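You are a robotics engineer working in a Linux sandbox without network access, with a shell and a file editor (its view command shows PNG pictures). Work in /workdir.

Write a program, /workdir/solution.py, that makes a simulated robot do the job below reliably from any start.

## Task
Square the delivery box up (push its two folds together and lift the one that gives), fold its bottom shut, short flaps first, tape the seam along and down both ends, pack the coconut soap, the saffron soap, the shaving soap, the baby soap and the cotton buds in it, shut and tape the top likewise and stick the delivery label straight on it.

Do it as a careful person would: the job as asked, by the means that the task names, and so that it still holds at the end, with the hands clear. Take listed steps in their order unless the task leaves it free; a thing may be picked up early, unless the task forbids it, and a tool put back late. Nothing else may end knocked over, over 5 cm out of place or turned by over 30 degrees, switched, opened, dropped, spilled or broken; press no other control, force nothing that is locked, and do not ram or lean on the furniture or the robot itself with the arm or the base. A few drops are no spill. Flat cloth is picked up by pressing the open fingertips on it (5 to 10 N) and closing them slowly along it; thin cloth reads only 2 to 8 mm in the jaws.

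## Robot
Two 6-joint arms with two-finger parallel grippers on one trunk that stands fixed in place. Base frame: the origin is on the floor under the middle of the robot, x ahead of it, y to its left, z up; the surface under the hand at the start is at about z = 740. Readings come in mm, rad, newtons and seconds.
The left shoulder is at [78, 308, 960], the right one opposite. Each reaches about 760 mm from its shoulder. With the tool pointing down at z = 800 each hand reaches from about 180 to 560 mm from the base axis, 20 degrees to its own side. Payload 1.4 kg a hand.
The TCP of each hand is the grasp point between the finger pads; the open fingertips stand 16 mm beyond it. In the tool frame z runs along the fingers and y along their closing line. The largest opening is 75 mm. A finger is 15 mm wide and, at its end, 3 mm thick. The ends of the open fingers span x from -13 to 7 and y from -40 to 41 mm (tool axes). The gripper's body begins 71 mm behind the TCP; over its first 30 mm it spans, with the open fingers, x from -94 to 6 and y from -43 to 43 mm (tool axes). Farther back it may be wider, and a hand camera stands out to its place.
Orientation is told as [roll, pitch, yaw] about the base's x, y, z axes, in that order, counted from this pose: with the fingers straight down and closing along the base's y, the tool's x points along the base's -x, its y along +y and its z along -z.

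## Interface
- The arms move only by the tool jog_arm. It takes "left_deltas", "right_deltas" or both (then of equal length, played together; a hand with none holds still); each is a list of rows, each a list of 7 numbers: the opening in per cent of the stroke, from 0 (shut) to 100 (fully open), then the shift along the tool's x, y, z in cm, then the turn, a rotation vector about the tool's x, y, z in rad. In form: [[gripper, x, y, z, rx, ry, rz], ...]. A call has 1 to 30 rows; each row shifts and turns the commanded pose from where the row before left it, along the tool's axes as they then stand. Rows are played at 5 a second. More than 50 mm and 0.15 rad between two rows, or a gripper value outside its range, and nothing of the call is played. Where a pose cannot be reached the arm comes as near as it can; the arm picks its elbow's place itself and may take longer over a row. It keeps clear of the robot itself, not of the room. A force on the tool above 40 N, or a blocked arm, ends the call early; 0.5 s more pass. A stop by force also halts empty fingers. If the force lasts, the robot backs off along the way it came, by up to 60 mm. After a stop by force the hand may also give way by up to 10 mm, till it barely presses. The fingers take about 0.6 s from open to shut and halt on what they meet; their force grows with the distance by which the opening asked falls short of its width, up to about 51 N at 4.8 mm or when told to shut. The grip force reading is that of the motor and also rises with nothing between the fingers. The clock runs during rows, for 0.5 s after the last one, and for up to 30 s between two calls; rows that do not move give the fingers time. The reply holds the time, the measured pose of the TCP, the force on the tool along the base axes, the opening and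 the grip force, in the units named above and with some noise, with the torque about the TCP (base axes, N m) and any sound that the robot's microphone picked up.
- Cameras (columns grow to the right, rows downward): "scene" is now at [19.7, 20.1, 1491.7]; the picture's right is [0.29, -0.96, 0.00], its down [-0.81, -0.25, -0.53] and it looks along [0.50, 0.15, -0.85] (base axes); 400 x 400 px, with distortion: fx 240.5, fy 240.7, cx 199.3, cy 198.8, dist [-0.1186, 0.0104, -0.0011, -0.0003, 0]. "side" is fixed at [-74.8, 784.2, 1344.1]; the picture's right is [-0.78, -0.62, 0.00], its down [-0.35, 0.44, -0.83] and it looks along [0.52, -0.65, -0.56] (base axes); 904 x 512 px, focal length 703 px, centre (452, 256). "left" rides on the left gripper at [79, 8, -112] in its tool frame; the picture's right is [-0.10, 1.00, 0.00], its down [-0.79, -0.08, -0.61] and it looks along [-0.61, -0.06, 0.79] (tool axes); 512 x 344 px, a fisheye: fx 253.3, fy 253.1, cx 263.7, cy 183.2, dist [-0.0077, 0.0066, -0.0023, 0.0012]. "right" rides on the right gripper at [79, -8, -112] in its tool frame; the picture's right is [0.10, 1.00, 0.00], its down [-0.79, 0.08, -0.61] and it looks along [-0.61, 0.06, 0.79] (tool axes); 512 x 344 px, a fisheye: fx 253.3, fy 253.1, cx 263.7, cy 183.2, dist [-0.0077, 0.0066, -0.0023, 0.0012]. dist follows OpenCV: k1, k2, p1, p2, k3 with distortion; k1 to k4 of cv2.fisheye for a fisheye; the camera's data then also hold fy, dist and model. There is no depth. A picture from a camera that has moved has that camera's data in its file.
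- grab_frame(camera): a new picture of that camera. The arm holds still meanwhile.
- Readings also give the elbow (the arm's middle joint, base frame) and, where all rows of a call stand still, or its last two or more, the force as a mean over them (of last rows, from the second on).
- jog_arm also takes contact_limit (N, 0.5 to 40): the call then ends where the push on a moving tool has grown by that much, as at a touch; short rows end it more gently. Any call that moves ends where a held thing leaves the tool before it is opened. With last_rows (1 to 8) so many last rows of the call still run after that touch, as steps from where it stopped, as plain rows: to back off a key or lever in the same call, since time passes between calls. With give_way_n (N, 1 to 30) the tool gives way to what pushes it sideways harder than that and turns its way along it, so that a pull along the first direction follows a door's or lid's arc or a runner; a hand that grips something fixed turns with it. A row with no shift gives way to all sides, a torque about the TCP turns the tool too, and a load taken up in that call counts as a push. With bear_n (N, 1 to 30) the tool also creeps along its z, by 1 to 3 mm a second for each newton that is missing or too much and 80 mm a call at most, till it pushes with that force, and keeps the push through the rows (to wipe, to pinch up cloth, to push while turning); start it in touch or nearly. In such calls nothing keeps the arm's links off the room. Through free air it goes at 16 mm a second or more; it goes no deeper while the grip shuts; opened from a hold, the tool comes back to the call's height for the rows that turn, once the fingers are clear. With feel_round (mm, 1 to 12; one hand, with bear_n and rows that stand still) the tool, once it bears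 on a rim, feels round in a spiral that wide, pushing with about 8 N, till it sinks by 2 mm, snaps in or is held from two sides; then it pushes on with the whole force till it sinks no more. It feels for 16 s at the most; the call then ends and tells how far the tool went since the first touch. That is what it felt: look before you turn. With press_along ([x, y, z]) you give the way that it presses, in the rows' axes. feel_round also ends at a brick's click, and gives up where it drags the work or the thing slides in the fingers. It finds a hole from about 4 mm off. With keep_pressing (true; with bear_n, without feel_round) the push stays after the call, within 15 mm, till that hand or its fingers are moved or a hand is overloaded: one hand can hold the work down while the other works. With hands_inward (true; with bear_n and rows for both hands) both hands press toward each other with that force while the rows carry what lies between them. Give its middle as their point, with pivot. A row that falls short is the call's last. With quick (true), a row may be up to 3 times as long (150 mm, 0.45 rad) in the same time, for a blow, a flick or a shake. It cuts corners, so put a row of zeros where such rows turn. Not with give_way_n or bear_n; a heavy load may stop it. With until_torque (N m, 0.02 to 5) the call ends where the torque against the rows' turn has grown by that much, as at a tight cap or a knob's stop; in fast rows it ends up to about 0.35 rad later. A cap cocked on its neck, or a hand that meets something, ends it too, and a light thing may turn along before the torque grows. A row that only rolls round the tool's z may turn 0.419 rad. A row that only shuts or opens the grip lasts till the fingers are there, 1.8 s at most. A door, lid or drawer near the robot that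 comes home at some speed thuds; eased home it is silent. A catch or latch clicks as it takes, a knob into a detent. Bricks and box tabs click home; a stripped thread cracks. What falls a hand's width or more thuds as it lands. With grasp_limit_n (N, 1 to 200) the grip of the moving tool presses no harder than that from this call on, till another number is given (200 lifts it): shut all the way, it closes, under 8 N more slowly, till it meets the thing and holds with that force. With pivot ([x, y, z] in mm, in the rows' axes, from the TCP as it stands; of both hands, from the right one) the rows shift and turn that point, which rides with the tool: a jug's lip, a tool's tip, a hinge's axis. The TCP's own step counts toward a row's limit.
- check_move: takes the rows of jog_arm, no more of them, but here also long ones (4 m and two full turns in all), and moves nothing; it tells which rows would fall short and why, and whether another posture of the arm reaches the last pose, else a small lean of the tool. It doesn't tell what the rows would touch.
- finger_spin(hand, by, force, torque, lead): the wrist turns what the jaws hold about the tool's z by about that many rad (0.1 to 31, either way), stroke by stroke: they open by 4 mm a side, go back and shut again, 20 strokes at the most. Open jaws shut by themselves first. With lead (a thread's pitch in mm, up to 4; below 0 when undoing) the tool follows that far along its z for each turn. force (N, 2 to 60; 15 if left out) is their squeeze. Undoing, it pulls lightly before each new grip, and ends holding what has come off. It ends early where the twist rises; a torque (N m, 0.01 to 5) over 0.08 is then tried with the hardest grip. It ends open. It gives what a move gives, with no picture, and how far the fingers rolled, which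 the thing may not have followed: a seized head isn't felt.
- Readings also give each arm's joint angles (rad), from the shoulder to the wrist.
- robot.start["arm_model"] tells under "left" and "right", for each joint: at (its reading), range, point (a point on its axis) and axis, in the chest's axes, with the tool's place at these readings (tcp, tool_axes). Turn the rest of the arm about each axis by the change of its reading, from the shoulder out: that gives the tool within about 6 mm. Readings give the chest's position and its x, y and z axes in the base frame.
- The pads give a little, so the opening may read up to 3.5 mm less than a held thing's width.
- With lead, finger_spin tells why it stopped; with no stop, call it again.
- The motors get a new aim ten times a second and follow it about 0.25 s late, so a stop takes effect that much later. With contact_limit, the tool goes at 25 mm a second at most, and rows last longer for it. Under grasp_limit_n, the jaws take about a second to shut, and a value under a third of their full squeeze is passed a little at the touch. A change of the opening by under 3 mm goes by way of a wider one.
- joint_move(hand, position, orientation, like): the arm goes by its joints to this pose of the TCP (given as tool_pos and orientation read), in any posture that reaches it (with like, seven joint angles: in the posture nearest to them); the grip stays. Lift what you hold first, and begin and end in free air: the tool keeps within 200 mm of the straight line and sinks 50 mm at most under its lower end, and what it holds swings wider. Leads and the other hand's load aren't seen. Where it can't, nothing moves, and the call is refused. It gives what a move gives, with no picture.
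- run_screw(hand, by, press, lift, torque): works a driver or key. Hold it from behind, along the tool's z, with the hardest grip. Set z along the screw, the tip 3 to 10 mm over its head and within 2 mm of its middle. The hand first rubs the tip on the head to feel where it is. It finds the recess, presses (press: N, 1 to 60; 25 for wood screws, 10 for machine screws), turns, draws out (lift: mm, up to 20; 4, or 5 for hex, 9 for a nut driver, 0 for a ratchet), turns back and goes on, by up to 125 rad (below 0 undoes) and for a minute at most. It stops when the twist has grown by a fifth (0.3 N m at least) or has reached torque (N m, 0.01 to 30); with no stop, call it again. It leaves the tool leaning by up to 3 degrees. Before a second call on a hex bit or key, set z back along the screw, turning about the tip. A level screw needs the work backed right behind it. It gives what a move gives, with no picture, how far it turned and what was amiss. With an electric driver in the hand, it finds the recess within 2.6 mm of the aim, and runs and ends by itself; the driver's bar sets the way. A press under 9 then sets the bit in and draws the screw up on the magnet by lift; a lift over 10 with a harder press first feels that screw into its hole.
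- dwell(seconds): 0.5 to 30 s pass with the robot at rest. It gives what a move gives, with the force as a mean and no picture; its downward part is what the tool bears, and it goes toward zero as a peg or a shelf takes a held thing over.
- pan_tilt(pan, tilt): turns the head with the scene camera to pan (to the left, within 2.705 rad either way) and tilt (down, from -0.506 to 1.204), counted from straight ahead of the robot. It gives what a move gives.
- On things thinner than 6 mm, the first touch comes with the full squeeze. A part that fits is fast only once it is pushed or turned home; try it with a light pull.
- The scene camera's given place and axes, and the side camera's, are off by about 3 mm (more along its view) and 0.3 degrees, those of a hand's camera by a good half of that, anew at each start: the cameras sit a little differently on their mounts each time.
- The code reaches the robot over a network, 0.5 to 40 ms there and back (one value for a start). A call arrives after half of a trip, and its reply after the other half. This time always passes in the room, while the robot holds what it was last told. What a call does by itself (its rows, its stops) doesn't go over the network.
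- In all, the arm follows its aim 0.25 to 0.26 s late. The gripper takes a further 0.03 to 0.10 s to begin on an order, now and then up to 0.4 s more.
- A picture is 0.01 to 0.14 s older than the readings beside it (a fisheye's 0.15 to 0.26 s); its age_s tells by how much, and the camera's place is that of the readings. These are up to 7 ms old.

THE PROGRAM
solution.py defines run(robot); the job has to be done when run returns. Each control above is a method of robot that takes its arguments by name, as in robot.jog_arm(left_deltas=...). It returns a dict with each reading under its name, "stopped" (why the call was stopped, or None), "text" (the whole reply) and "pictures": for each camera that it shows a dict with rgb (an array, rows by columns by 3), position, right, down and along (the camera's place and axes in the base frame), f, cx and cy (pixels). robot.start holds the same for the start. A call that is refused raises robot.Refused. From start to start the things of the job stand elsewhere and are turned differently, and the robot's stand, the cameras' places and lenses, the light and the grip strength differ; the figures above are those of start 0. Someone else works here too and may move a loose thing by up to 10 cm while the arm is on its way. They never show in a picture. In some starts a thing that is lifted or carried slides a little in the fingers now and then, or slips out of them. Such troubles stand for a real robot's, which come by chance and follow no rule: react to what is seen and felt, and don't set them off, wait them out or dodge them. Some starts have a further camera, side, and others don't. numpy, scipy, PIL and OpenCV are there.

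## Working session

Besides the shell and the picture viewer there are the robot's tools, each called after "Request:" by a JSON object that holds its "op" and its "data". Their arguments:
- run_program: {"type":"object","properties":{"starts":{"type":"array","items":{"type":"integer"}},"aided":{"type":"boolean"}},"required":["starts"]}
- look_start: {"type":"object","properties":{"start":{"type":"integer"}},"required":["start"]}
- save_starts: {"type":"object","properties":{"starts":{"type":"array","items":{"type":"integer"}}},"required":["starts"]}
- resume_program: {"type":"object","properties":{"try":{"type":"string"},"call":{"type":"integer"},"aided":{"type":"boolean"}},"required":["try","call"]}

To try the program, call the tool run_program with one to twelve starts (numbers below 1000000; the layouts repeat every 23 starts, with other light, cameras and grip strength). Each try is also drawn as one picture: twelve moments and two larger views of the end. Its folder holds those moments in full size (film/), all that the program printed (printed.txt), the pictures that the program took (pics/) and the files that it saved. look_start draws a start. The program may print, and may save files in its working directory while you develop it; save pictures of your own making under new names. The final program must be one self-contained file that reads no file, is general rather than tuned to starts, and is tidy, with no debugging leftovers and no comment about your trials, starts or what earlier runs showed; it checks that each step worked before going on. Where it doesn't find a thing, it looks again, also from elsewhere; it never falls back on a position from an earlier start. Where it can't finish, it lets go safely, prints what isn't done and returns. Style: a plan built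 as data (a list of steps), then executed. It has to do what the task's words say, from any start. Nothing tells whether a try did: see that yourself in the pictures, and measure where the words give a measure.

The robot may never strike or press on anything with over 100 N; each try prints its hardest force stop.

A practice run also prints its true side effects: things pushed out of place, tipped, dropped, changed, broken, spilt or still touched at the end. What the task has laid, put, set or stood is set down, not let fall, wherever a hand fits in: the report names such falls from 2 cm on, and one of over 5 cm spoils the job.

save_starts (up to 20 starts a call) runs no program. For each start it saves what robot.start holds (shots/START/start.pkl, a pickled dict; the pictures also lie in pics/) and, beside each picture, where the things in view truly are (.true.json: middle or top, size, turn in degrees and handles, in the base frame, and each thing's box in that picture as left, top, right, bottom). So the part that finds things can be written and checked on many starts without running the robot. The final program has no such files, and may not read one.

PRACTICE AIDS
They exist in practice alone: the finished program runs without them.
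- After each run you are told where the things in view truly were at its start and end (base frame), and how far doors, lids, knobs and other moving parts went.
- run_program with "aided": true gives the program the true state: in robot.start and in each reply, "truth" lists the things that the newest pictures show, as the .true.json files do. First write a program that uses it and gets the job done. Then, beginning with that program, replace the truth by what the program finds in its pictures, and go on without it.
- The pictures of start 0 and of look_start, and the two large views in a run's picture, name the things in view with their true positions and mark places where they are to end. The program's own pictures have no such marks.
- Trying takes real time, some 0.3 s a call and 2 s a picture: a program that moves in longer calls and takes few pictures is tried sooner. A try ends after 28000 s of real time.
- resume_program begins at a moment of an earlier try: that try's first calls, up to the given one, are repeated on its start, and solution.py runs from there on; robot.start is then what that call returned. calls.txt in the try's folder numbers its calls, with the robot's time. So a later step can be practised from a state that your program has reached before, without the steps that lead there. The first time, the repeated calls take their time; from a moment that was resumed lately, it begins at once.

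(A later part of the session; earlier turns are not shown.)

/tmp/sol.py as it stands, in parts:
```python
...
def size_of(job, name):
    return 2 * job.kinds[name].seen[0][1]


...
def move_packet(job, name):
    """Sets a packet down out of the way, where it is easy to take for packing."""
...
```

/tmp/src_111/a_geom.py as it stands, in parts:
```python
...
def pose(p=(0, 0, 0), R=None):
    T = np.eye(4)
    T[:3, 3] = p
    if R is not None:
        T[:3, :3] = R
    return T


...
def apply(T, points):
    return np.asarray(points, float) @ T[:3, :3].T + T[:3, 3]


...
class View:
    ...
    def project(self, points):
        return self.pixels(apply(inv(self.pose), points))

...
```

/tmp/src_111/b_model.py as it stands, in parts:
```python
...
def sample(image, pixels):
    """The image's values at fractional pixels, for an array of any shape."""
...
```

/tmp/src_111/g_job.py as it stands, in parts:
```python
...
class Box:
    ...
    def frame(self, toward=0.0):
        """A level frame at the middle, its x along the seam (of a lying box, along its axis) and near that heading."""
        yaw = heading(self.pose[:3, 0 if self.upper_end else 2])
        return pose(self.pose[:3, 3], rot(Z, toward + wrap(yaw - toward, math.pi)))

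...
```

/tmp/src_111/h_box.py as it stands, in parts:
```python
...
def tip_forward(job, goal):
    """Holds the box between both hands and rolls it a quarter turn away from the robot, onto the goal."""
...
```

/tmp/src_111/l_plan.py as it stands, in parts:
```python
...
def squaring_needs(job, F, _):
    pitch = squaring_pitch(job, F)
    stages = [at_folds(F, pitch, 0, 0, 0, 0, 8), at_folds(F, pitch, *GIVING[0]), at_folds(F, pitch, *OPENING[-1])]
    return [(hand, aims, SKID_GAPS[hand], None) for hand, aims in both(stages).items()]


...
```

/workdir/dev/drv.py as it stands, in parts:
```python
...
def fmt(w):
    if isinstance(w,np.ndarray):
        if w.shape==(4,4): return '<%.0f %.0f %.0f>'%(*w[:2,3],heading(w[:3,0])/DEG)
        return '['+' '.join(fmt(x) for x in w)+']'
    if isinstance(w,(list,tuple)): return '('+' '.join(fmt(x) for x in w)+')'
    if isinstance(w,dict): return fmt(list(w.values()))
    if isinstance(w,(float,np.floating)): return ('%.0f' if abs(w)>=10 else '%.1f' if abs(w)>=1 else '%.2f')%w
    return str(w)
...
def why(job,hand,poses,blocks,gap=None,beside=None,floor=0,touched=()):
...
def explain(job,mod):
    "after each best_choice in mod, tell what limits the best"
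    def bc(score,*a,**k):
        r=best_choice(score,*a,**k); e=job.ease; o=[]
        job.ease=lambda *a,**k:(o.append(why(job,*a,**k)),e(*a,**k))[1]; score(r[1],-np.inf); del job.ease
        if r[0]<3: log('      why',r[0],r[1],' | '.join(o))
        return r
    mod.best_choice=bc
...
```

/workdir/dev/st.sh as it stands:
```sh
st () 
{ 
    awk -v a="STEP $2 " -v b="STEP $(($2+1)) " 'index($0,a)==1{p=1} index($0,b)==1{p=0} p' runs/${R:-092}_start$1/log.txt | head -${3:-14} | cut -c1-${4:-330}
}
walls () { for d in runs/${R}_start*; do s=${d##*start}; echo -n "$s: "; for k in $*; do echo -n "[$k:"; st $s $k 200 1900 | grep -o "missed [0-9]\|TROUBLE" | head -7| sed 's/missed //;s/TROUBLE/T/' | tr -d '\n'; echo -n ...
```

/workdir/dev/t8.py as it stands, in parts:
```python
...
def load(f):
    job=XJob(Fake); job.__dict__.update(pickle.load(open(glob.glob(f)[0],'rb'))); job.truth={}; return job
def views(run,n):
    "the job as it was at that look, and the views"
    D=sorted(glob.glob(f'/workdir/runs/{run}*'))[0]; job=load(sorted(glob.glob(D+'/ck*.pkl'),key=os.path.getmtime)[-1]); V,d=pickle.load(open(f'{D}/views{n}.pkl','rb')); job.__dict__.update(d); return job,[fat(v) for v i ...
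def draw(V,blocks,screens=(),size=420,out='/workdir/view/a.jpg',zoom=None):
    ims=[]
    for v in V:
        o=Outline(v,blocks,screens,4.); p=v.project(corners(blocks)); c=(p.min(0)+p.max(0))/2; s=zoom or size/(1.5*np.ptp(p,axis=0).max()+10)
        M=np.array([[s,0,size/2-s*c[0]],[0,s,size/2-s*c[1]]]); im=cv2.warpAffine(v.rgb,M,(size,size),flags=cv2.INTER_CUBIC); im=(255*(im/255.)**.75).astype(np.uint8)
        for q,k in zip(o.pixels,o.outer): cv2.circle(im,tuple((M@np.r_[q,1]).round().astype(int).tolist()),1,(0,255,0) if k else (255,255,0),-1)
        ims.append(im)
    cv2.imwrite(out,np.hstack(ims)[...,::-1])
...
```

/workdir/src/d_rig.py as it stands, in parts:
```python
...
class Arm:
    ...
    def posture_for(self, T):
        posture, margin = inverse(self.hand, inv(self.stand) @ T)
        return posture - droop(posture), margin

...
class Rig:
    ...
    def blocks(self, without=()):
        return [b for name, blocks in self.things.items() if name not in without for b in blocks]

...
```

```bash
cd /workdir; cat dev/np2.py; . dev/st.sh; R=111; st 46 24 12 200; ls runs/111_start46/views9*.pkl
```

```text
"""np2.py RUN step starts: the near wall at each look of that step"""
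import sys,re; from t8 import *
rows=[]
for spec in sys.argv[1:]:
    run,st,step=spec.split(':'); step=int(step); ims=[]
    D=f'{run}_start{st}'; L=open(f'/workdir/runs/{D}/log.txt').read(); a=int(re.search(rf'STEP {step} call (\d+)',L)[1]); m=re.search(rf'STEP {step+(2 if step==10 else 4)} call (\d+)',L); b=int(m[1])+8 if m else 9999
    ns=sorted(int(f.split('views')[1][:-4]) for f in glob.glob(f'/workdir/runs/{D}/views*.pkl'))
    for n in [n for n in ns if a<n<b]:
        job,V=views(D,n); V=[v for v in V if v.rgb.shape[0]==400]
        if V and len(ims)<6:
            im=cv2.resize(face_pics(job,V[:1],'near')[0],(100,100),interpolation=cv2.INTER_AREA); im=np.clip((im-im.mean())*2.0+128,0,255).astype(np.uint8)
            cv2.putText(im,f'{st}:{n}',(2,96),0,.35,(0,255,0)); ims.append(im)
    rows.append(np.hstack(ims+[np.zeros((100,100,3),np.uint8)]*(6-len(ims))+[np.full((100,8,3),255,np.uint8)]))
rows+=[0*rows[0]]*(len(rows)%2)
cv2.imwrite('/workdir/view/a.jpg',np.vstack([np.hstack(rows[i:i+2]) for i in range(0,len(rows),2)])[...,::-1])
STEP 24 call 839 t 1439: tape the top seam down its near end 
   843 box 0.81 [0 0 0 89] | err [3 1 0] f=90 r=90 b=90 l=90 c=89 
   843 hold gun 0.57 [0.12 0.18 -0.09] [-0.10 -0.01 -0.12] [0.68 0.40 0.82] 
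   843 helper 35 [34 33 -28] | rrSr | S | missed 1 
   859 box 0.80 [0 1 0 89] | err [3 2 0] f=90 r=90 b=90 l=90 c=89 
   859 hold gun 0.50 [3.9 0.30 0.61] [0.04 -2.7 -0.48] [0.41 0.10 0.45] 
   859 helper 35 [34 33 -28] | rrSr | S | missed 1 
   870 box 0.84 [-1 0 0 89] | err [3 2 0] f=90 r=90 b=90 l=90 c=89 
   870 hold gun 0.49 [-0.02 0.17 -0.04] [0.14 -0.01 0.28] [0.87 0.08 0.44] 
   870 helper 35 [34 33 -28] | rrSr | S | missed 1 
   cpu 11 
runs/111_start46/views9.pkl
runs/111_start46/views91.pkl
runs/111_start46/views913.pkl
runs/111_start46/views935.pkl
runs/111_start46/views95.pkl
```

```bash
cd /workdir; . dev/st.sh; R=111; for s in 46 47 51 55 57 58 60 63 66 68; do echo -n "$s: "; for k in 10 24; do st $s $k 50 300 | grep helper | sed 's/.*\] //; s/missed //; s/ //g' | tr '\n' ' '; echo -n " // "; done; echo; done; dev/py dev/np2.py 111:46:24 111:51:24 111:55:24 111:58:24 111:63:24 111:66:24 111:57:10 111:68:10 111:66:10 111:47:24
```

```text
46: |S|0  // |rrSr|S|1 |rrSr|S|1 |rrSr|S|1  // 
47: |S|1 |S|0  // |rrSr|S|1 |rrrSr|S|0  // 
51: |S|1 |S|0  // |S|1 |S|1 |rSr|2  // 
55:  |S|1 |S|0  // |S|1 |S|1 |S|1  // 
57: |S|1 |S|1 |S|1  //  // 
58: |S|0  // |S|S|1 |rrSr|S|1 |rrSr|S|1  // 
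60: |S|0  // |rrSr|S|1 |rrSr|S|1 |rrrSr|S|0  // 
63: |S|1 |S|1 |S|0  // |rrSr|S|1 |rSr|2 |rrSr|S|1  // 
66: |S|1 |S|1 |rSr|2  // |rrSr|S|1 |rrSr|S|1 |rSrr|1  // 
68: |S|1 |S|1 |S|1  //  // 
```

View /workdir/view/a.jpg

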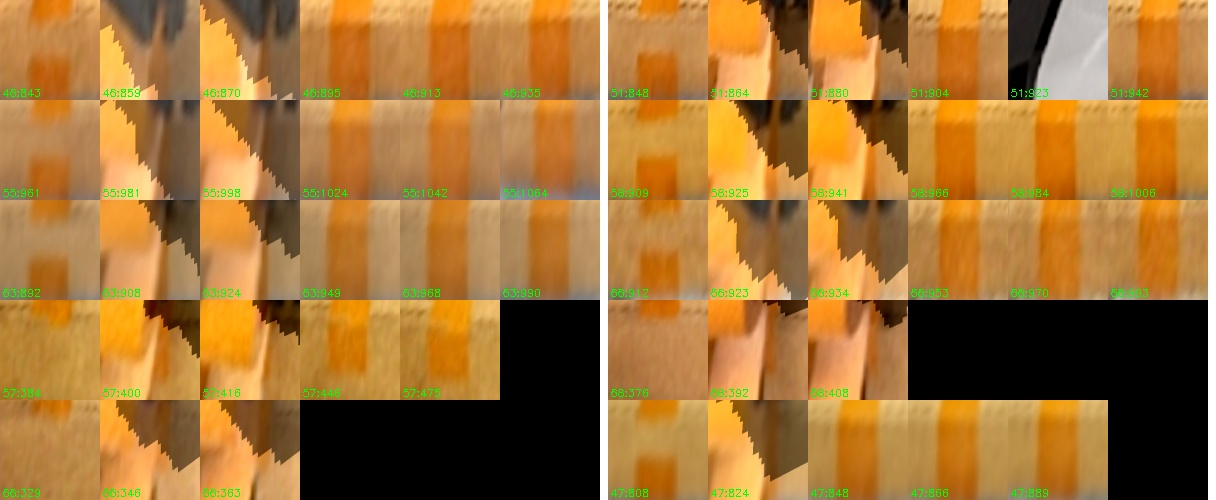

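```bash
cd /workdir; cat > /tmp/s4.py <<'E'
from t8 import *
for run,n in (('111_start46',843),('111_start46',935),('111_start57',446),('111_start51',942),('111_start55',1064),('111_start47',889)):
    job,V=views(run,n); v=V[0]; F=job.box.frame(); zs=np.arange(70,-20,-5.)
    t=[sample(v.tints,v.project(apply(F,[(-END,y,z) for z in zs])))[:,0] for y in (-45,-10,0,10,45)]
    print(run[-2:],n,' '.join('%2.0f'%(100*x) for x in (t[1]+t[2]+t[3])/3-(t[0]+t[4])/2))
E
dev/py /tmp/s4.py; . dev/st.sh; R=111; st 59 1 7 120; st 59 3 14 200; st 57 12 3 150; st 57 1 2 100; st 67 16 14 170; sed -n 1,95p src/h_box.py
```

```text
46 843 66 71 68 60 48 33 21 12  6  4  4  6 10 17 26 35 43 47
46 935 75 70 65 61 58 56 53 50 47 45 44 44 44 44 45 45 45 44
57 446 77 74 69 62 55 51 51 52 53 53 53 52 50 50 49 46 38 29
51 942 69 65 59 56 55 56 56 55 53 52 50 48 46 45 44 44 44 44
55 1064 62 59 57 54 51 49 48 47 46 45 44 43 43 43 43 43 43 43
47 889 72 68 64 61 58 56 55 53 51 49 48 46 45 45 44 44 44 45
STEP 1 call 64 t 121: choose where to work 
   64 station taping 0.60 [465 84 -5.1] 
   64 station folding 1.8 [444 66 86] 
   64 station packing 13 [473 93 70] 
   64 station laying 15 [459 98 0.07] 
   64 station squaring 13 [465 94 1.7] 
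   cpu 11 
STEP 3 call 144 t 253: square the box up 
   150 box 0.97 [-1 0 0 3] | err [1 1 1] c=2 
   160 box 0.97 [2 -2 0 3] | err [1 1 1] c=2 
   166 squeeze 0.00 ([4.8 -24 9.2] [0.19 19 -0.00]) 
   166 TROUBLE a fingertip slid over its fold square_box:135 square_up:98 
   174 box 0.96 [-2 19 0 3] | err [1 0 1] c=2 
   179 box 0.93 [0 0 0 3] | err [1 1 1] c=2 
   189 box 0.97 [0 1 0 3] | err [1 -1 1] c=2 
   195 squeeze 0.00 ([1.3 -24 9.3] [0.54 22 1.6]) 
   195 TROUBLE a fingertip slid over its fold square_box:135 square_up:98 
   203 box 0.95 [0 21 0 3] | err [1 0 1] c=2 
   208 box 0.93 [-1 1 0 3] | err [1 1 1] c=2 
   218 box 0.97 [0 2 0 3] | err [1 -1 1] c=2 
   224 squeeze 0.00 ([-0.19 -32 9.4] [-3.4 32 1.8]) 
STEP 12 call 469 t 838: turn the box over 
   469 tip -2.4 [-13 23 77 54 -1.0 62 56 -0.65] 
   469 TROUBLE the hands have no room to turn the box turn_up:142 tip_forward:159 
STEP 1 call 63 t 124: choose where to work 
   63 station taping -2.5 [419 124 -1.3] 
STEP 16 call 524 t 910: pack the baby soap 
   524 gap -14 15 
   536 box 0.90 [0 -1 0 90] | err [-3 -1 0] c=89 
   536 packed coconut soap 0.49 (5.4 0.07) <53 36 -2> 
   536 packed saffron soap 0.74 (1.6 0.00) <52 -28 -0> 
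   536 packed shaving soap 0.50 (1.2 0.02) <-46 -27 -180> | err [-3 -1 0] c=89 
   536 slot -17 -90 [-48 27 146 -1.2 7.5 2.6] 
   536 move baby soap left 9.1 [-0.56 -0.02 -24 0.05] 6.2 <483 285 154> 
   536 move baby soap right 6.1 [0.84 27 -28 0.02] 4.0 <310 -71 -65> 
   539 close look baby soap 0.92 (4.8 0.02) | err [0 -6] -1 
   544 close look baby soap 0.87 (1.4 0.00) | err [1 -5] -2 
   549 close look baby soap 0.83 (1.2 0.01) | err [2 -6] -1 
   554 hold baby soap 1.0 [5.5 -0.18 -0.82] [-0.14 0.66 -0.12] [0.00 0.00 0.00] | [2.5 -0.66 5.5] | [0.91 0.88 0.64] | [-0.53 0.49 -0.90] | [-1.2 0.36 -0.43] 
   564 slot -17 8.0 [-48 27 146 -1.2 7.5 2.6] 
from g_job import *

# ----------------------------------------------------------------------------------------------
# Squaring, moving and turning the box
# ----------------------------------------------------------------------------------------------

SQUARE = 90 * DEG
# The angle in the folds, the front wall's slope (both in degrees), the squeeze, and the height above the bench.
GIVING = ((10, 0, 23, 0), (20, 0, 20, 0), (30, 2, 15, 0))
OPENING = ((45, 7, 9, 0), (60, 15, 7, 0), (75, 25, 5, 0), (90, 35, 4, 0), (105, 45, 4, 0), (120, 56, 4, 0), (138, 69, 6, 0))
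LAYING_DOWN = ((130, 60, 3, 11), (122, 45, 2, 11), (115, 30, 1.5, 9), (108, 16, 1, 5), (100, 5, 1, 3), (95, 0, 0.5, 3),
               (90, 0, 0, 3))
# A flat box opens only when pushed right on its creases: with these openings, the outer fingertips resting on the
# bench hold the inner ones at that height.
SKID_GAPS = {"left": 0, "right": 23}
USUAL_HOLD = (10, 25, 71, 58, -1, 56, 48, -1)


def both(ways):
    """Turns a list of aims by hand into a list of aims for each hand."""
    return {hand: [way[hand] for way in ways] for hand in ways[0]}


def at_folds(F, pitch, corner, slope, squeeze=0.0, lift=0.0, out=0.0, down=0.0, gaps=SKID_GAPS):
    """Aims that put the edge of each hand's inner fingertip on a fold of the box, which lies round the x axis of F."""
    left = LENGTH * vec(0, math.cos(slope * DEG), math.sin(slope * DEG))
    right = WIDTH * vec(0, -math.cos((corner - slope) * DEG), math.sin((corner - slope) * DEG))
    foot = vec(0, -(left + right)[1] / 2, TABLE - F[2, 3] + 3.2 + lift + 7 * math.sin(pitch))
    aims = {}
    for (hand, s), fold, least in zip(SIDE.items(), (left, right), (21, 15)):
        tilt = np.interp(fold[2] + corner / 3, (6, 28, 150), (least, 23, 45)) * DEG
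        R = rot(X, -s * tilt) @ aimed(0, max(pitch, np.interp(fold[2], (100, 200), (0, 0.2))))
        edge = TIP - s * (gaps[hand] / 2 + 3) * Y
        aims[hand] = Aim(pose(apply(F, foot + fold + s * out * Y), F[:3, :3] @ R) @ pose(-edge),
                         F[:3, :3] @ unit(right - left) * s * squeeze - down * Z, edge)
    return aims


def squaring_pitch(job, F):
    """The least forward lean of the hands with which they reach the folds all the way."""
    for pitch in np.arange(0, 31, 5) * DEG:
        ways = [at_folds(F, pitch, *stage) for stage in (GIVING[0], OPENING[-1], LAYING_DOWN[-1])]
        if all(job.arms[hand].posture_for(aim.pose)[1] > 0.15 for way in ways for hand, aim in way.items()):
            break
    return pitch


def slide_flat_box(job, goal):
    """Presses on the flat box with both hands and slides it to the goal."""
    def pressing(values, F, height=0.0, force=0.0):
        return {hand: tip_at(apply(F, (x, y * s, TABLE - F[2, 3] + 13 + height)), F[:3, :3] @ aimed(0, lean * DEG), -force * Z)
                for (hand, s), (x, y, lean) in zip(SIDE.items(), np.reshape(values, (2, 3)))}

    def score(values, floor):
        ways = both([pressing(values, F, 25) for F in (start, goal)])
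        return min(job.ease(hand, aims, job.blocks(["box"]), 40, floor=floor) for hand, aims in ways.items())

    for _ in range(4):
        start = job.box.frame()
        goal = pose((*goal[:2, 3], start[2, 3]), goal[:3, :3])
        if max(vec(*apart(start, goal)) / (8, 3 * DEG)) < 1:
            return
        values = best_choice(score, (-45, 85, 0) * 2, (45, 140, 40) * 2, [(0, 115, 10) * 2], 200, 20)[1]
        job.open_to(left=40, right=40)
        job.travel(**pressing(values, start, 25))
        job.follow(6, **both([pressing(values, start), pressing(values, start, 0, 6)]))
        job.follow(8, 0.04, **both([pressing(values, blend(start, goal, s), 0, 6) for s in (0.25, 0.5, 0.75, 1)]))
        job.feel(**pressing(values, goal, 0, 6))
        job.follow(**both([pressing(values, goal), pressing(values, goal, 30)]))
        job.put_box(job.box.changed(goal @ inv(start)))
        job.see_box(rigid=True)
    raise Trouble("the flat box does not slide")


def square_up(job, goal):
    """Pushes the two folds together, bends them well past square so that they stay, and lays the tube down."""
    F = job.box.frame()
    pitch, corner = squaring_pitch(job, F), (job.box.corner if job.box.corner > 6 * DEG else FLAT) / DEG
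    gaps = {**SKID_GAPS, "right": SKID_GAPS["right"] + (0, 5, -4)[job.failures % 3]}

    def aims(*stage, **options):
        return at_folds(F, pitch, *stage, gaps=gaps, **options)

    def held_apart():
        """How much farther apart the fingertips are than they should be."""
        tips, wanted = zip(*((arm.tip(), apply(arm.aim.pose, TIP)) for arm in job.arms.values()))
        return math.dist(*tips) - math.dist(*wanted)

    job.open_to(**gaps)
    job.travel(**aims(corner, 0, 0, 25, out=7))
    job.arrive(4, **aims(corner, 0, 0, 8 * (corner < 6), out=7))
    way = [aims(*stage) for stage in GIVING if stage[0] > corner]
    if corner < 6:
        job.follow(4, **both([aims(corner, 0, out=7), aims(corner, 0, out=7, down=3)]))
        job.follow(4, **aims(corner, 0, 8, down=3))
```

```bash
cd /workdir; . dev/st.sh; R=111; st 59 0 5 100 | grep "left\|right"; st 59 2 40 130 | grep "close look\|hold" | cut -c1-170 | sed -n '1,4p;8p'; grep -h squeeze runs/111*/log.txt runs/10[67]*/log.txt| cut -c7-62 | paste - - - | sed 's/squeeze//g'; cat > /tmp/s5.py <<'E'
from t8 import *
job,V=views('111_start59',160); draw(V,job.box.blocks,size=400)
E
dev/py /tmp/s5.py
```

```text
   30 left 0.90 [0.56 1.3 -0.41 3.0 -1.3 -0.54] 
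   57 right 0.95 [0.72 1.3 -0.11 -2.4 -2.4 1.3] 
   67 close look coconut soap 0.95 (1.2 0.01) | err [3 2] 0 
   72 close look coconut soap 0.95 (0.13 0.00) | err [3 2] 0 
   77 close look coconut soap 0.90 (0.36 0.00) | err [3 2] 1 
   82 hold coconut soap 1.0 [-1.6 0.10 -0.19] [0.12 0.21 0.15] [0.00 0.00 0.00] | [1.5 0.19 3.7] | [0.15 -1.3 0.61] | [0.90 0.24 -
   109 hold baby soap 0.84 [0.89 0.11 1.3] [-0.10 2.6 0.35] [0.00 0.00 0.00] | [0.10 0.53 0.91] | [0.28 -0.32 0.23] | [-1.6 1.6 -0
  0.00 ([-1.2 -3.1 -1.3] [0.41 0.13 1.8]) | 45 6.	  0.00 ([0.86 -3.2 -0.38] [0.29 -0.85 -1.0]) | 45	  0.00 ([0.99 -2.7 0.73] [1.6 -0.77 1.8]) | 45 2.
  0.00 ([0.91 0.34 -0.14] [1.1 3.2 -0.33]) | 45 0	  0.00 ([0.60 -1.6 0.04] [2.1 1.8 0.42]) | 45 0.8	  0.00 ([0.84 -1.3 -0.55] [2.4 -0.77 -0.59]) | 45
  0.00 ([4.8 -24 9.2] [0.19 19 -0.00]) 	  0.00 ([1.3 -24 9.3] [0.54 22 1.6]) 	  0.00 ([-0.19 -32 9.4] [-3.4 32 1.8]) 
  0.00 ([3.0 -29 9.8] [-3.2 28 0.38]) 	  0.00 ([2.8 -1.4 -0.78] [-0.68 -1.9 0.90]) | 45 	  0.00 ([-0.04 -2.4 0.27] [2.2 0.62 -1.3]) | 45 -
  0.00 ([0.20 -1.5 -0.30] [0.27 0.72 -0.60]) | 45	  0.00 ([1.6 -0.72 1.1] [0.88 0.15 0.67]) | 45 2.	  0.00 ([-0.41 0.12 -0.92] [2.0 0.86 -0.29]) | 45
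  0.00 ([2.7 -2.0 -0.62] [-0.01 -0.05 -1.5]) | 45	  0.00 ([3.1 -0.91 0.56] [0.31 1.3 0.80]) | 45 3.	  0.00 ([0.82 0.62 0.82] [1.3 3.0 -0.11]) | 45 2.
  0.00 ([-0.51 -2.9 0.13] [0.22 -0.85 0.03]) | 45	  0.00 ([2.7 -1.6 0.14] [0.81 1.5 -0.50]) | 45 0.	  0.00 ([2.5 -2.5 1.1] [0.57 -0.41 -0.58]) | 45 4
  0.00 ([0.74 0.10 -0.00] [-0.19 0.97 0.29]) | 45	  0.00 ([1.5 -1.8 0.02] [1.3 -1.7 -0.75]) | 45 2.	  0.00 ([0.56 -5.8 -0.12] [1.3 -5.2 -0.06]) | 45 
  0.00 ([0.42 -3.4 -1.1] [0.70 0.33 -1.5]) | 45 0	  0.00 ([0.76 -0.86 -0.28] [-0.12 0.47 -1.9]) | 4	  0.00 ([1.2 -1.2 0.21] [1.3 -0.11 -0.45]) | 45 3
  0.00 ([-1.7 -0.81 -0.20] [1.5 1.4 -0.94]) | 45 	  0.00 ([0.51 -4.2 -0.45] [-0.08 -0.62 0.46]) | 4	  0.00 ([1.5 -2.6 0.02] [-0.77 -2.2 -0.55]) | 45 
  0.00 ([1.8 1.7 0.47] [3.1 1.6 0.74]) | 45 2.5 |	  0.00 ([3.3 -1.6 -0.57] [1.8 -0.58 0.91]) | 45 5	  0.00 ([1.3 -2.9 -1.6] [0.47 -0.13 -1.8]) | 45 -
  0.00 ([1.2 -0.61 -0.13] [1.2 2.1 -1.3]) | 45 -1	  0.00 ([-0.54 1.1 -0.91] [0.59 1.8 -0.38]) | 45 	
```

View /workdir/view/a.jpg

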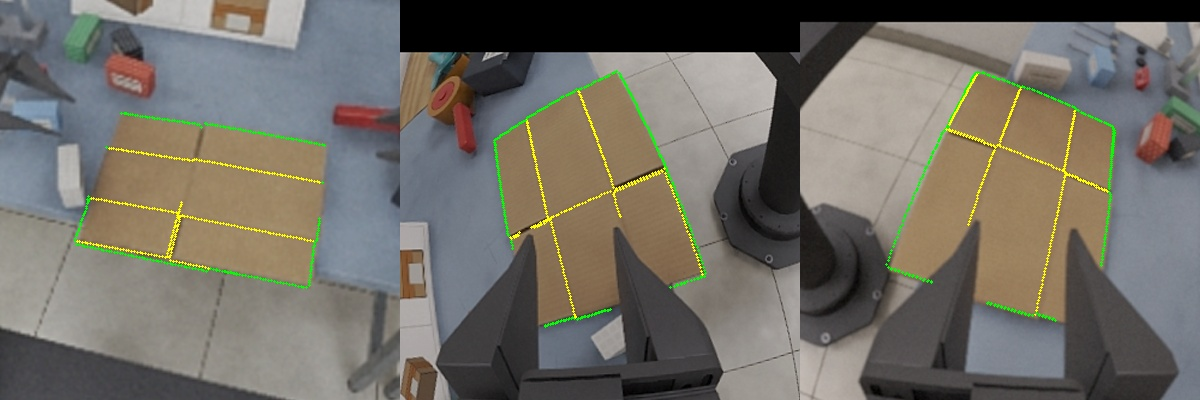

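```bash
cd /workdir; . dev/st.sh; R=111; st 68 17 4 150; st 68 1 6 80 | grep pack; st 66 17 6 150; cat > /tmp/s6.py <<'E'
from t8 import *
import h_box,i_goods
job=load('runs/111_start57/ck12.pkl'); job.note=say; explain(job,h_box)
try: tip_forward(job,job.stations['taping'])
except Trouble as e: print(e)
job=load('runs/111_start59/ck3.pkl'); print(why(job,'left',squaring_needs(job,job.stations['squaring'],0)[0][1],job.blocks(['box','table']),0))
job=load('runs/111_start68/ck17.pkl'); job.note=say; explain(job,i_goods); print(fmt(job.arms['left'].zeros/DEG),fmt(job.arms['left'].stand[:3,3]),fmt(job.places['board']))
try: move_packet(job,'cotton buds')
except Trouble as e: print(e)
job=load('runs/111_start68/ck2.pkl'); job.note=say; explain(job,i_goods)
try: move_packet(job,'cotton buds')
except Exception as e: print(e)
E
dev/py /tmp/s6.py 2>&1 | cut -c1-420
```

```text
STEP 17 call 641 t 1110: pack the cotton buds 
   641 slot 5.5 -436 [-50 28 180 -6.0 4.0 4.0] 
   641 TROUBLE the cotton buds cannot be moved to a free place pack:324 reach_for:69 choose:311 move_packet:175 reach_for:69 choose:172 
   648 box 0.88 [1 1 0 89 0 -2 3 0] | err [2 0 -1] c=90 
   66 station packing 13 [425 105 70] 
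STEP 17 call 645 t 1072: pack the cotton buds 
   645 slot 5.5 5.0 [-50 28 180 -6.0 4.0 4.0] 
   649 close look cotton buds 0.80 (5.1 0.14) | err [0 1] 0 
   654 close look cotton buds 0.85 (0.45 0.01) | err [0 1] 0 
   654 TROUBLE the left hand cannot reach [656. 242. 786.] pack:324 reach_for:78 arrive:254 follow:235 order:122 
   660 box 0.91 [0 1 0 88 0 0 0 0] | err [1 0 -1] c=89 
      why -2.4 [-13 23 77 54 -1.0 62 56 -0.65] l 0:saffron soap/18 | r 23:q4 | l 1:clutter/82 | r 50:q5 | l 1:saffron soap/18 | r 23:q4 | l 13:clutter/82 | r 38:touched/42 | l 53:q5 | r 38:touched/42
tip -2.4 [-13 23 77 54 -1.0 62 56 -0.65]
the hands have no room to turn the box
l 24:baby soap/48 27:baby soap/48 77:q5
[0.49 1.2 -0.26 -0.37 -0.59 -0.20] [16 1.5 -0.15] <752 153 1>
      why -12 [-0.27 36 -42 11] l -2:?/63 18:reach | l 33:reach -3:?/63
      why -178 [0.49 42 20 -12] r -36:?/75 -29:?/40 | r -34:?/39 -13:?/40
the cotton buds cannot be moved to a free place
move cotton buds left 8.4 [-0.24 -0.28 -38 -0.00] 5.8 <568 350 103>
      why -178 [0.49 42 20 -12] r -11:reach 15:?/0 | r 20:q6 9:reach
type object 'Fake' has no attribute 'jog_arm'
```

```bash
cd /workdir; cat > /tmp/s6.py <<'E'
from t8 import *
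job=load('runs/111_start59/ck3.pkl'); print(fmt(job.places['coconut soap']),size_of(job,'coconut soap'))
a=squaring_needs(job,job.stations['squaring'],0)[0][1][0]; print(fmt(a.pose[:3,3]),why(job,'left',[a],job.things['coconut soap'],0), fmt(job.arms['left'].posture_for(a.pose)[0]))
im=cv2.imread('runs/111_start59/film.png'); cv2.imwrite('view/a.jpg',np.hstack([cv2.resize(im[680:860,200:420],None,fx=400/180,fy=400/180,interpolation=cv2.INTER_CUBIC),im[600:,660:]]))
E
dev/py /tmp/s6.py; sed -n 161,167p runs/111_start59/calls.txt | tr '\n' ';'
```

```text
<437 394 -159> [76. 30. 52.]
[459 281 757] l 41:coconut soap/56 [0.09 0.90 1.5 0.76 -0.37 0.07]
161 283.6 s jog_arm;162 285.1 s jog_arm;163 286.0 s jog_arm;164 286.7 s jog_arm;165 288.0 s jog_arm;166 289.4 s jog_arm;167 290.5 s jog_arm;
```

View /workdir/view/a.jpg

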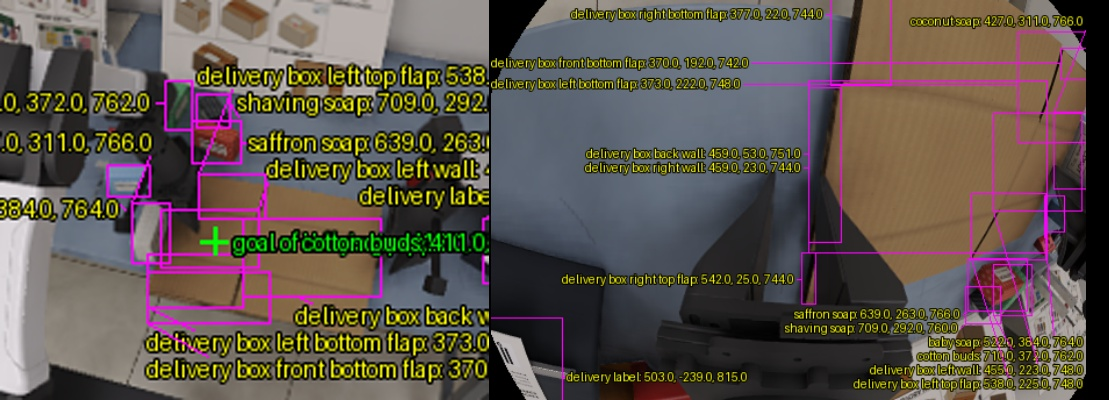

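```bash
cd /workdir; sed -n 8,62p src/f_things.py; grep -n "def nearest_views" -A14 src/*.py | cut -d- -f3- | head -20; . dev/st.sh; R=111; st 66 27 12 170 | tail -n 8; st 66 28 3 100
```

```text
LYING = pose((0, 0, 6.3), np.column_stack([-Y, Z, -X]))
GOODS = {
    "coconut soap": ("white", (76, 30, 52)),
    "saffron soap": ("red", (76, 30, 52)),
    "shaving soap": ("charcoal", (56, 34, 40)),
    "baby soap": ("blue", (70, 28, 48)),
    "cotton buds": ("green", (80, 36, 44)),
}
LABEL = [block(HERE, (-45, -29, -0.1), (45, 29, 0.1))]
LABEL_ON_FEEDER = pose((0, 0, 75))
GUN_LYING = pose((0, 0, 29))
GUN_RED = [block(HERE, (-151, -27.5, -14), (-20, -7.5, 14.5))] + disc(pose((38, 8, 0)), 36.5, 24.5, 25.5)
GUN_SOLID = [block(HERE, (-152, -29, -15), (-19, -6, 15)), block(HERE, (-17, -32, -29), (93, 38, 27)),
             block(HERE, (8, -47, -29), (68, 63, 27)), block(HERE, (90, -63, -29), (154, -15, 27))]


class Kind:
    """A thing that stands on the bench: what shows of it in its colour, and what it fills."""

    def __init__(self, colour, seen, yaws, solid=None, patch=None, size=None):
        self.colour, self.seen, self.yaws, self.solid = colour, seen, yaws, solid or seen
        self.patch = seen[0][0][:3, 3] if patch is None else vec(*patch)
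        self.size = size or seen[0][1][:2].sum()

    def shape(self, values):
        return placed(flat_pose(*values), self.seen)

    def refine(self, views, T, screens=(), reaches=(6, 3, 2)):
        """The pose near T that fits the views, and how well it does (0 to 1)."""
        start = (*T[:2, 3], heading(T[:3, 0]))
        values, share = settle(views, self.shape, start, vec(10, 10, 0.2), self.colour, screens, reaches)
        return flat_pose(*values), (share + contrast(views, self.shape(values), self.colour, screens)[0]) / 2

    def find(self, views, screens=(), where=True, count=6):
        """The pose that fits the views best of all on the given part of the bench, and how well it does."""
        results = [(HERE, 0.0)]
        for place in patches(views, self.colour, self.patch[2], self.size, count, where):
            seeing = nearest_views(views, vec(*place, TABLE + self.patch[2]), screens)[:4] or views[:1]
            seeds = [np.r_[place - (rot(Z, yaw * DEG) @ self.patch)[:2], yaw * DEG] for yaw in self.yaws]
            _, values = search(seeing[:3], self.shape, seeds, self.colour, screens, 6 * max(5, round(self.size / 20)))
            T, score = self.refine(seeing, flat_pose(*values), screens)
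            if nearest_views(seeing, apply(T, self.patch), screens):
                results.append((T, score))
            if results[-1][1] > 0.72:
                break
        return max(results, key=lambda result: result[1])


def nearest_views(views, point, screens):
    """The views that show the point, the nearest first."""
    def distance(view):
        way = point - view.pose[:3, 3]
        far = np.linalg.norm(way)
        shown = view.usable(view.project(point), 25) and ray_depths(screens, view.pose[:3, 3], way / far) > far
        return far if shown else np.inf
src/f_things.py:56:def nearest_views(views, point, screens):
    """The views that show the point, the nearest first."""
    def distance(view):
        way = point - view.pose[:3, 3]
        far = np.linalg.norm(way)
        shown = view.usable(view.project(point), 25) and ray_depths(screens, view.pose[:3, 3], way / far) > far
        return far if shown else np.inf

    return sorted((view for view in views if distance(view) < np.inf), key=distance)


def packet(colour, size, base=0.0):
    return Kind(colour, [(pose((0, 0, base + size[2] / 2)), vec(*size) / 2)], range(0, 180, 15))


STEP 27 call 951 t 1622: stick the label on 
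   953 label right 7.6 [65 44 0.77] 
   956 label seen 0.88 (4.3 0.03) | err [0 0] 0 
   965 label gap 0.50 
   970 box 0.82 [-2 -1 0 89] | err [0 -2 0] f=90 r=90 b=90 l=90 c=89 
   970 hold label 0.97 [0.79 -0.15 -6.1] [1.5 6.1 1.2] [0.05 0.08 0.60] 
   970 label tilt 18 23 [105 50] 
   cpu 2.8 
STEP 28 call 987 t 1696: check the label 
   993 box 0.83 [0 2 0 89] | err [1 1 0] f=90 r=90 b=90 l=90 c=89 
   993 label 0.94 -2.0 [-2.9 -7.8] 
```

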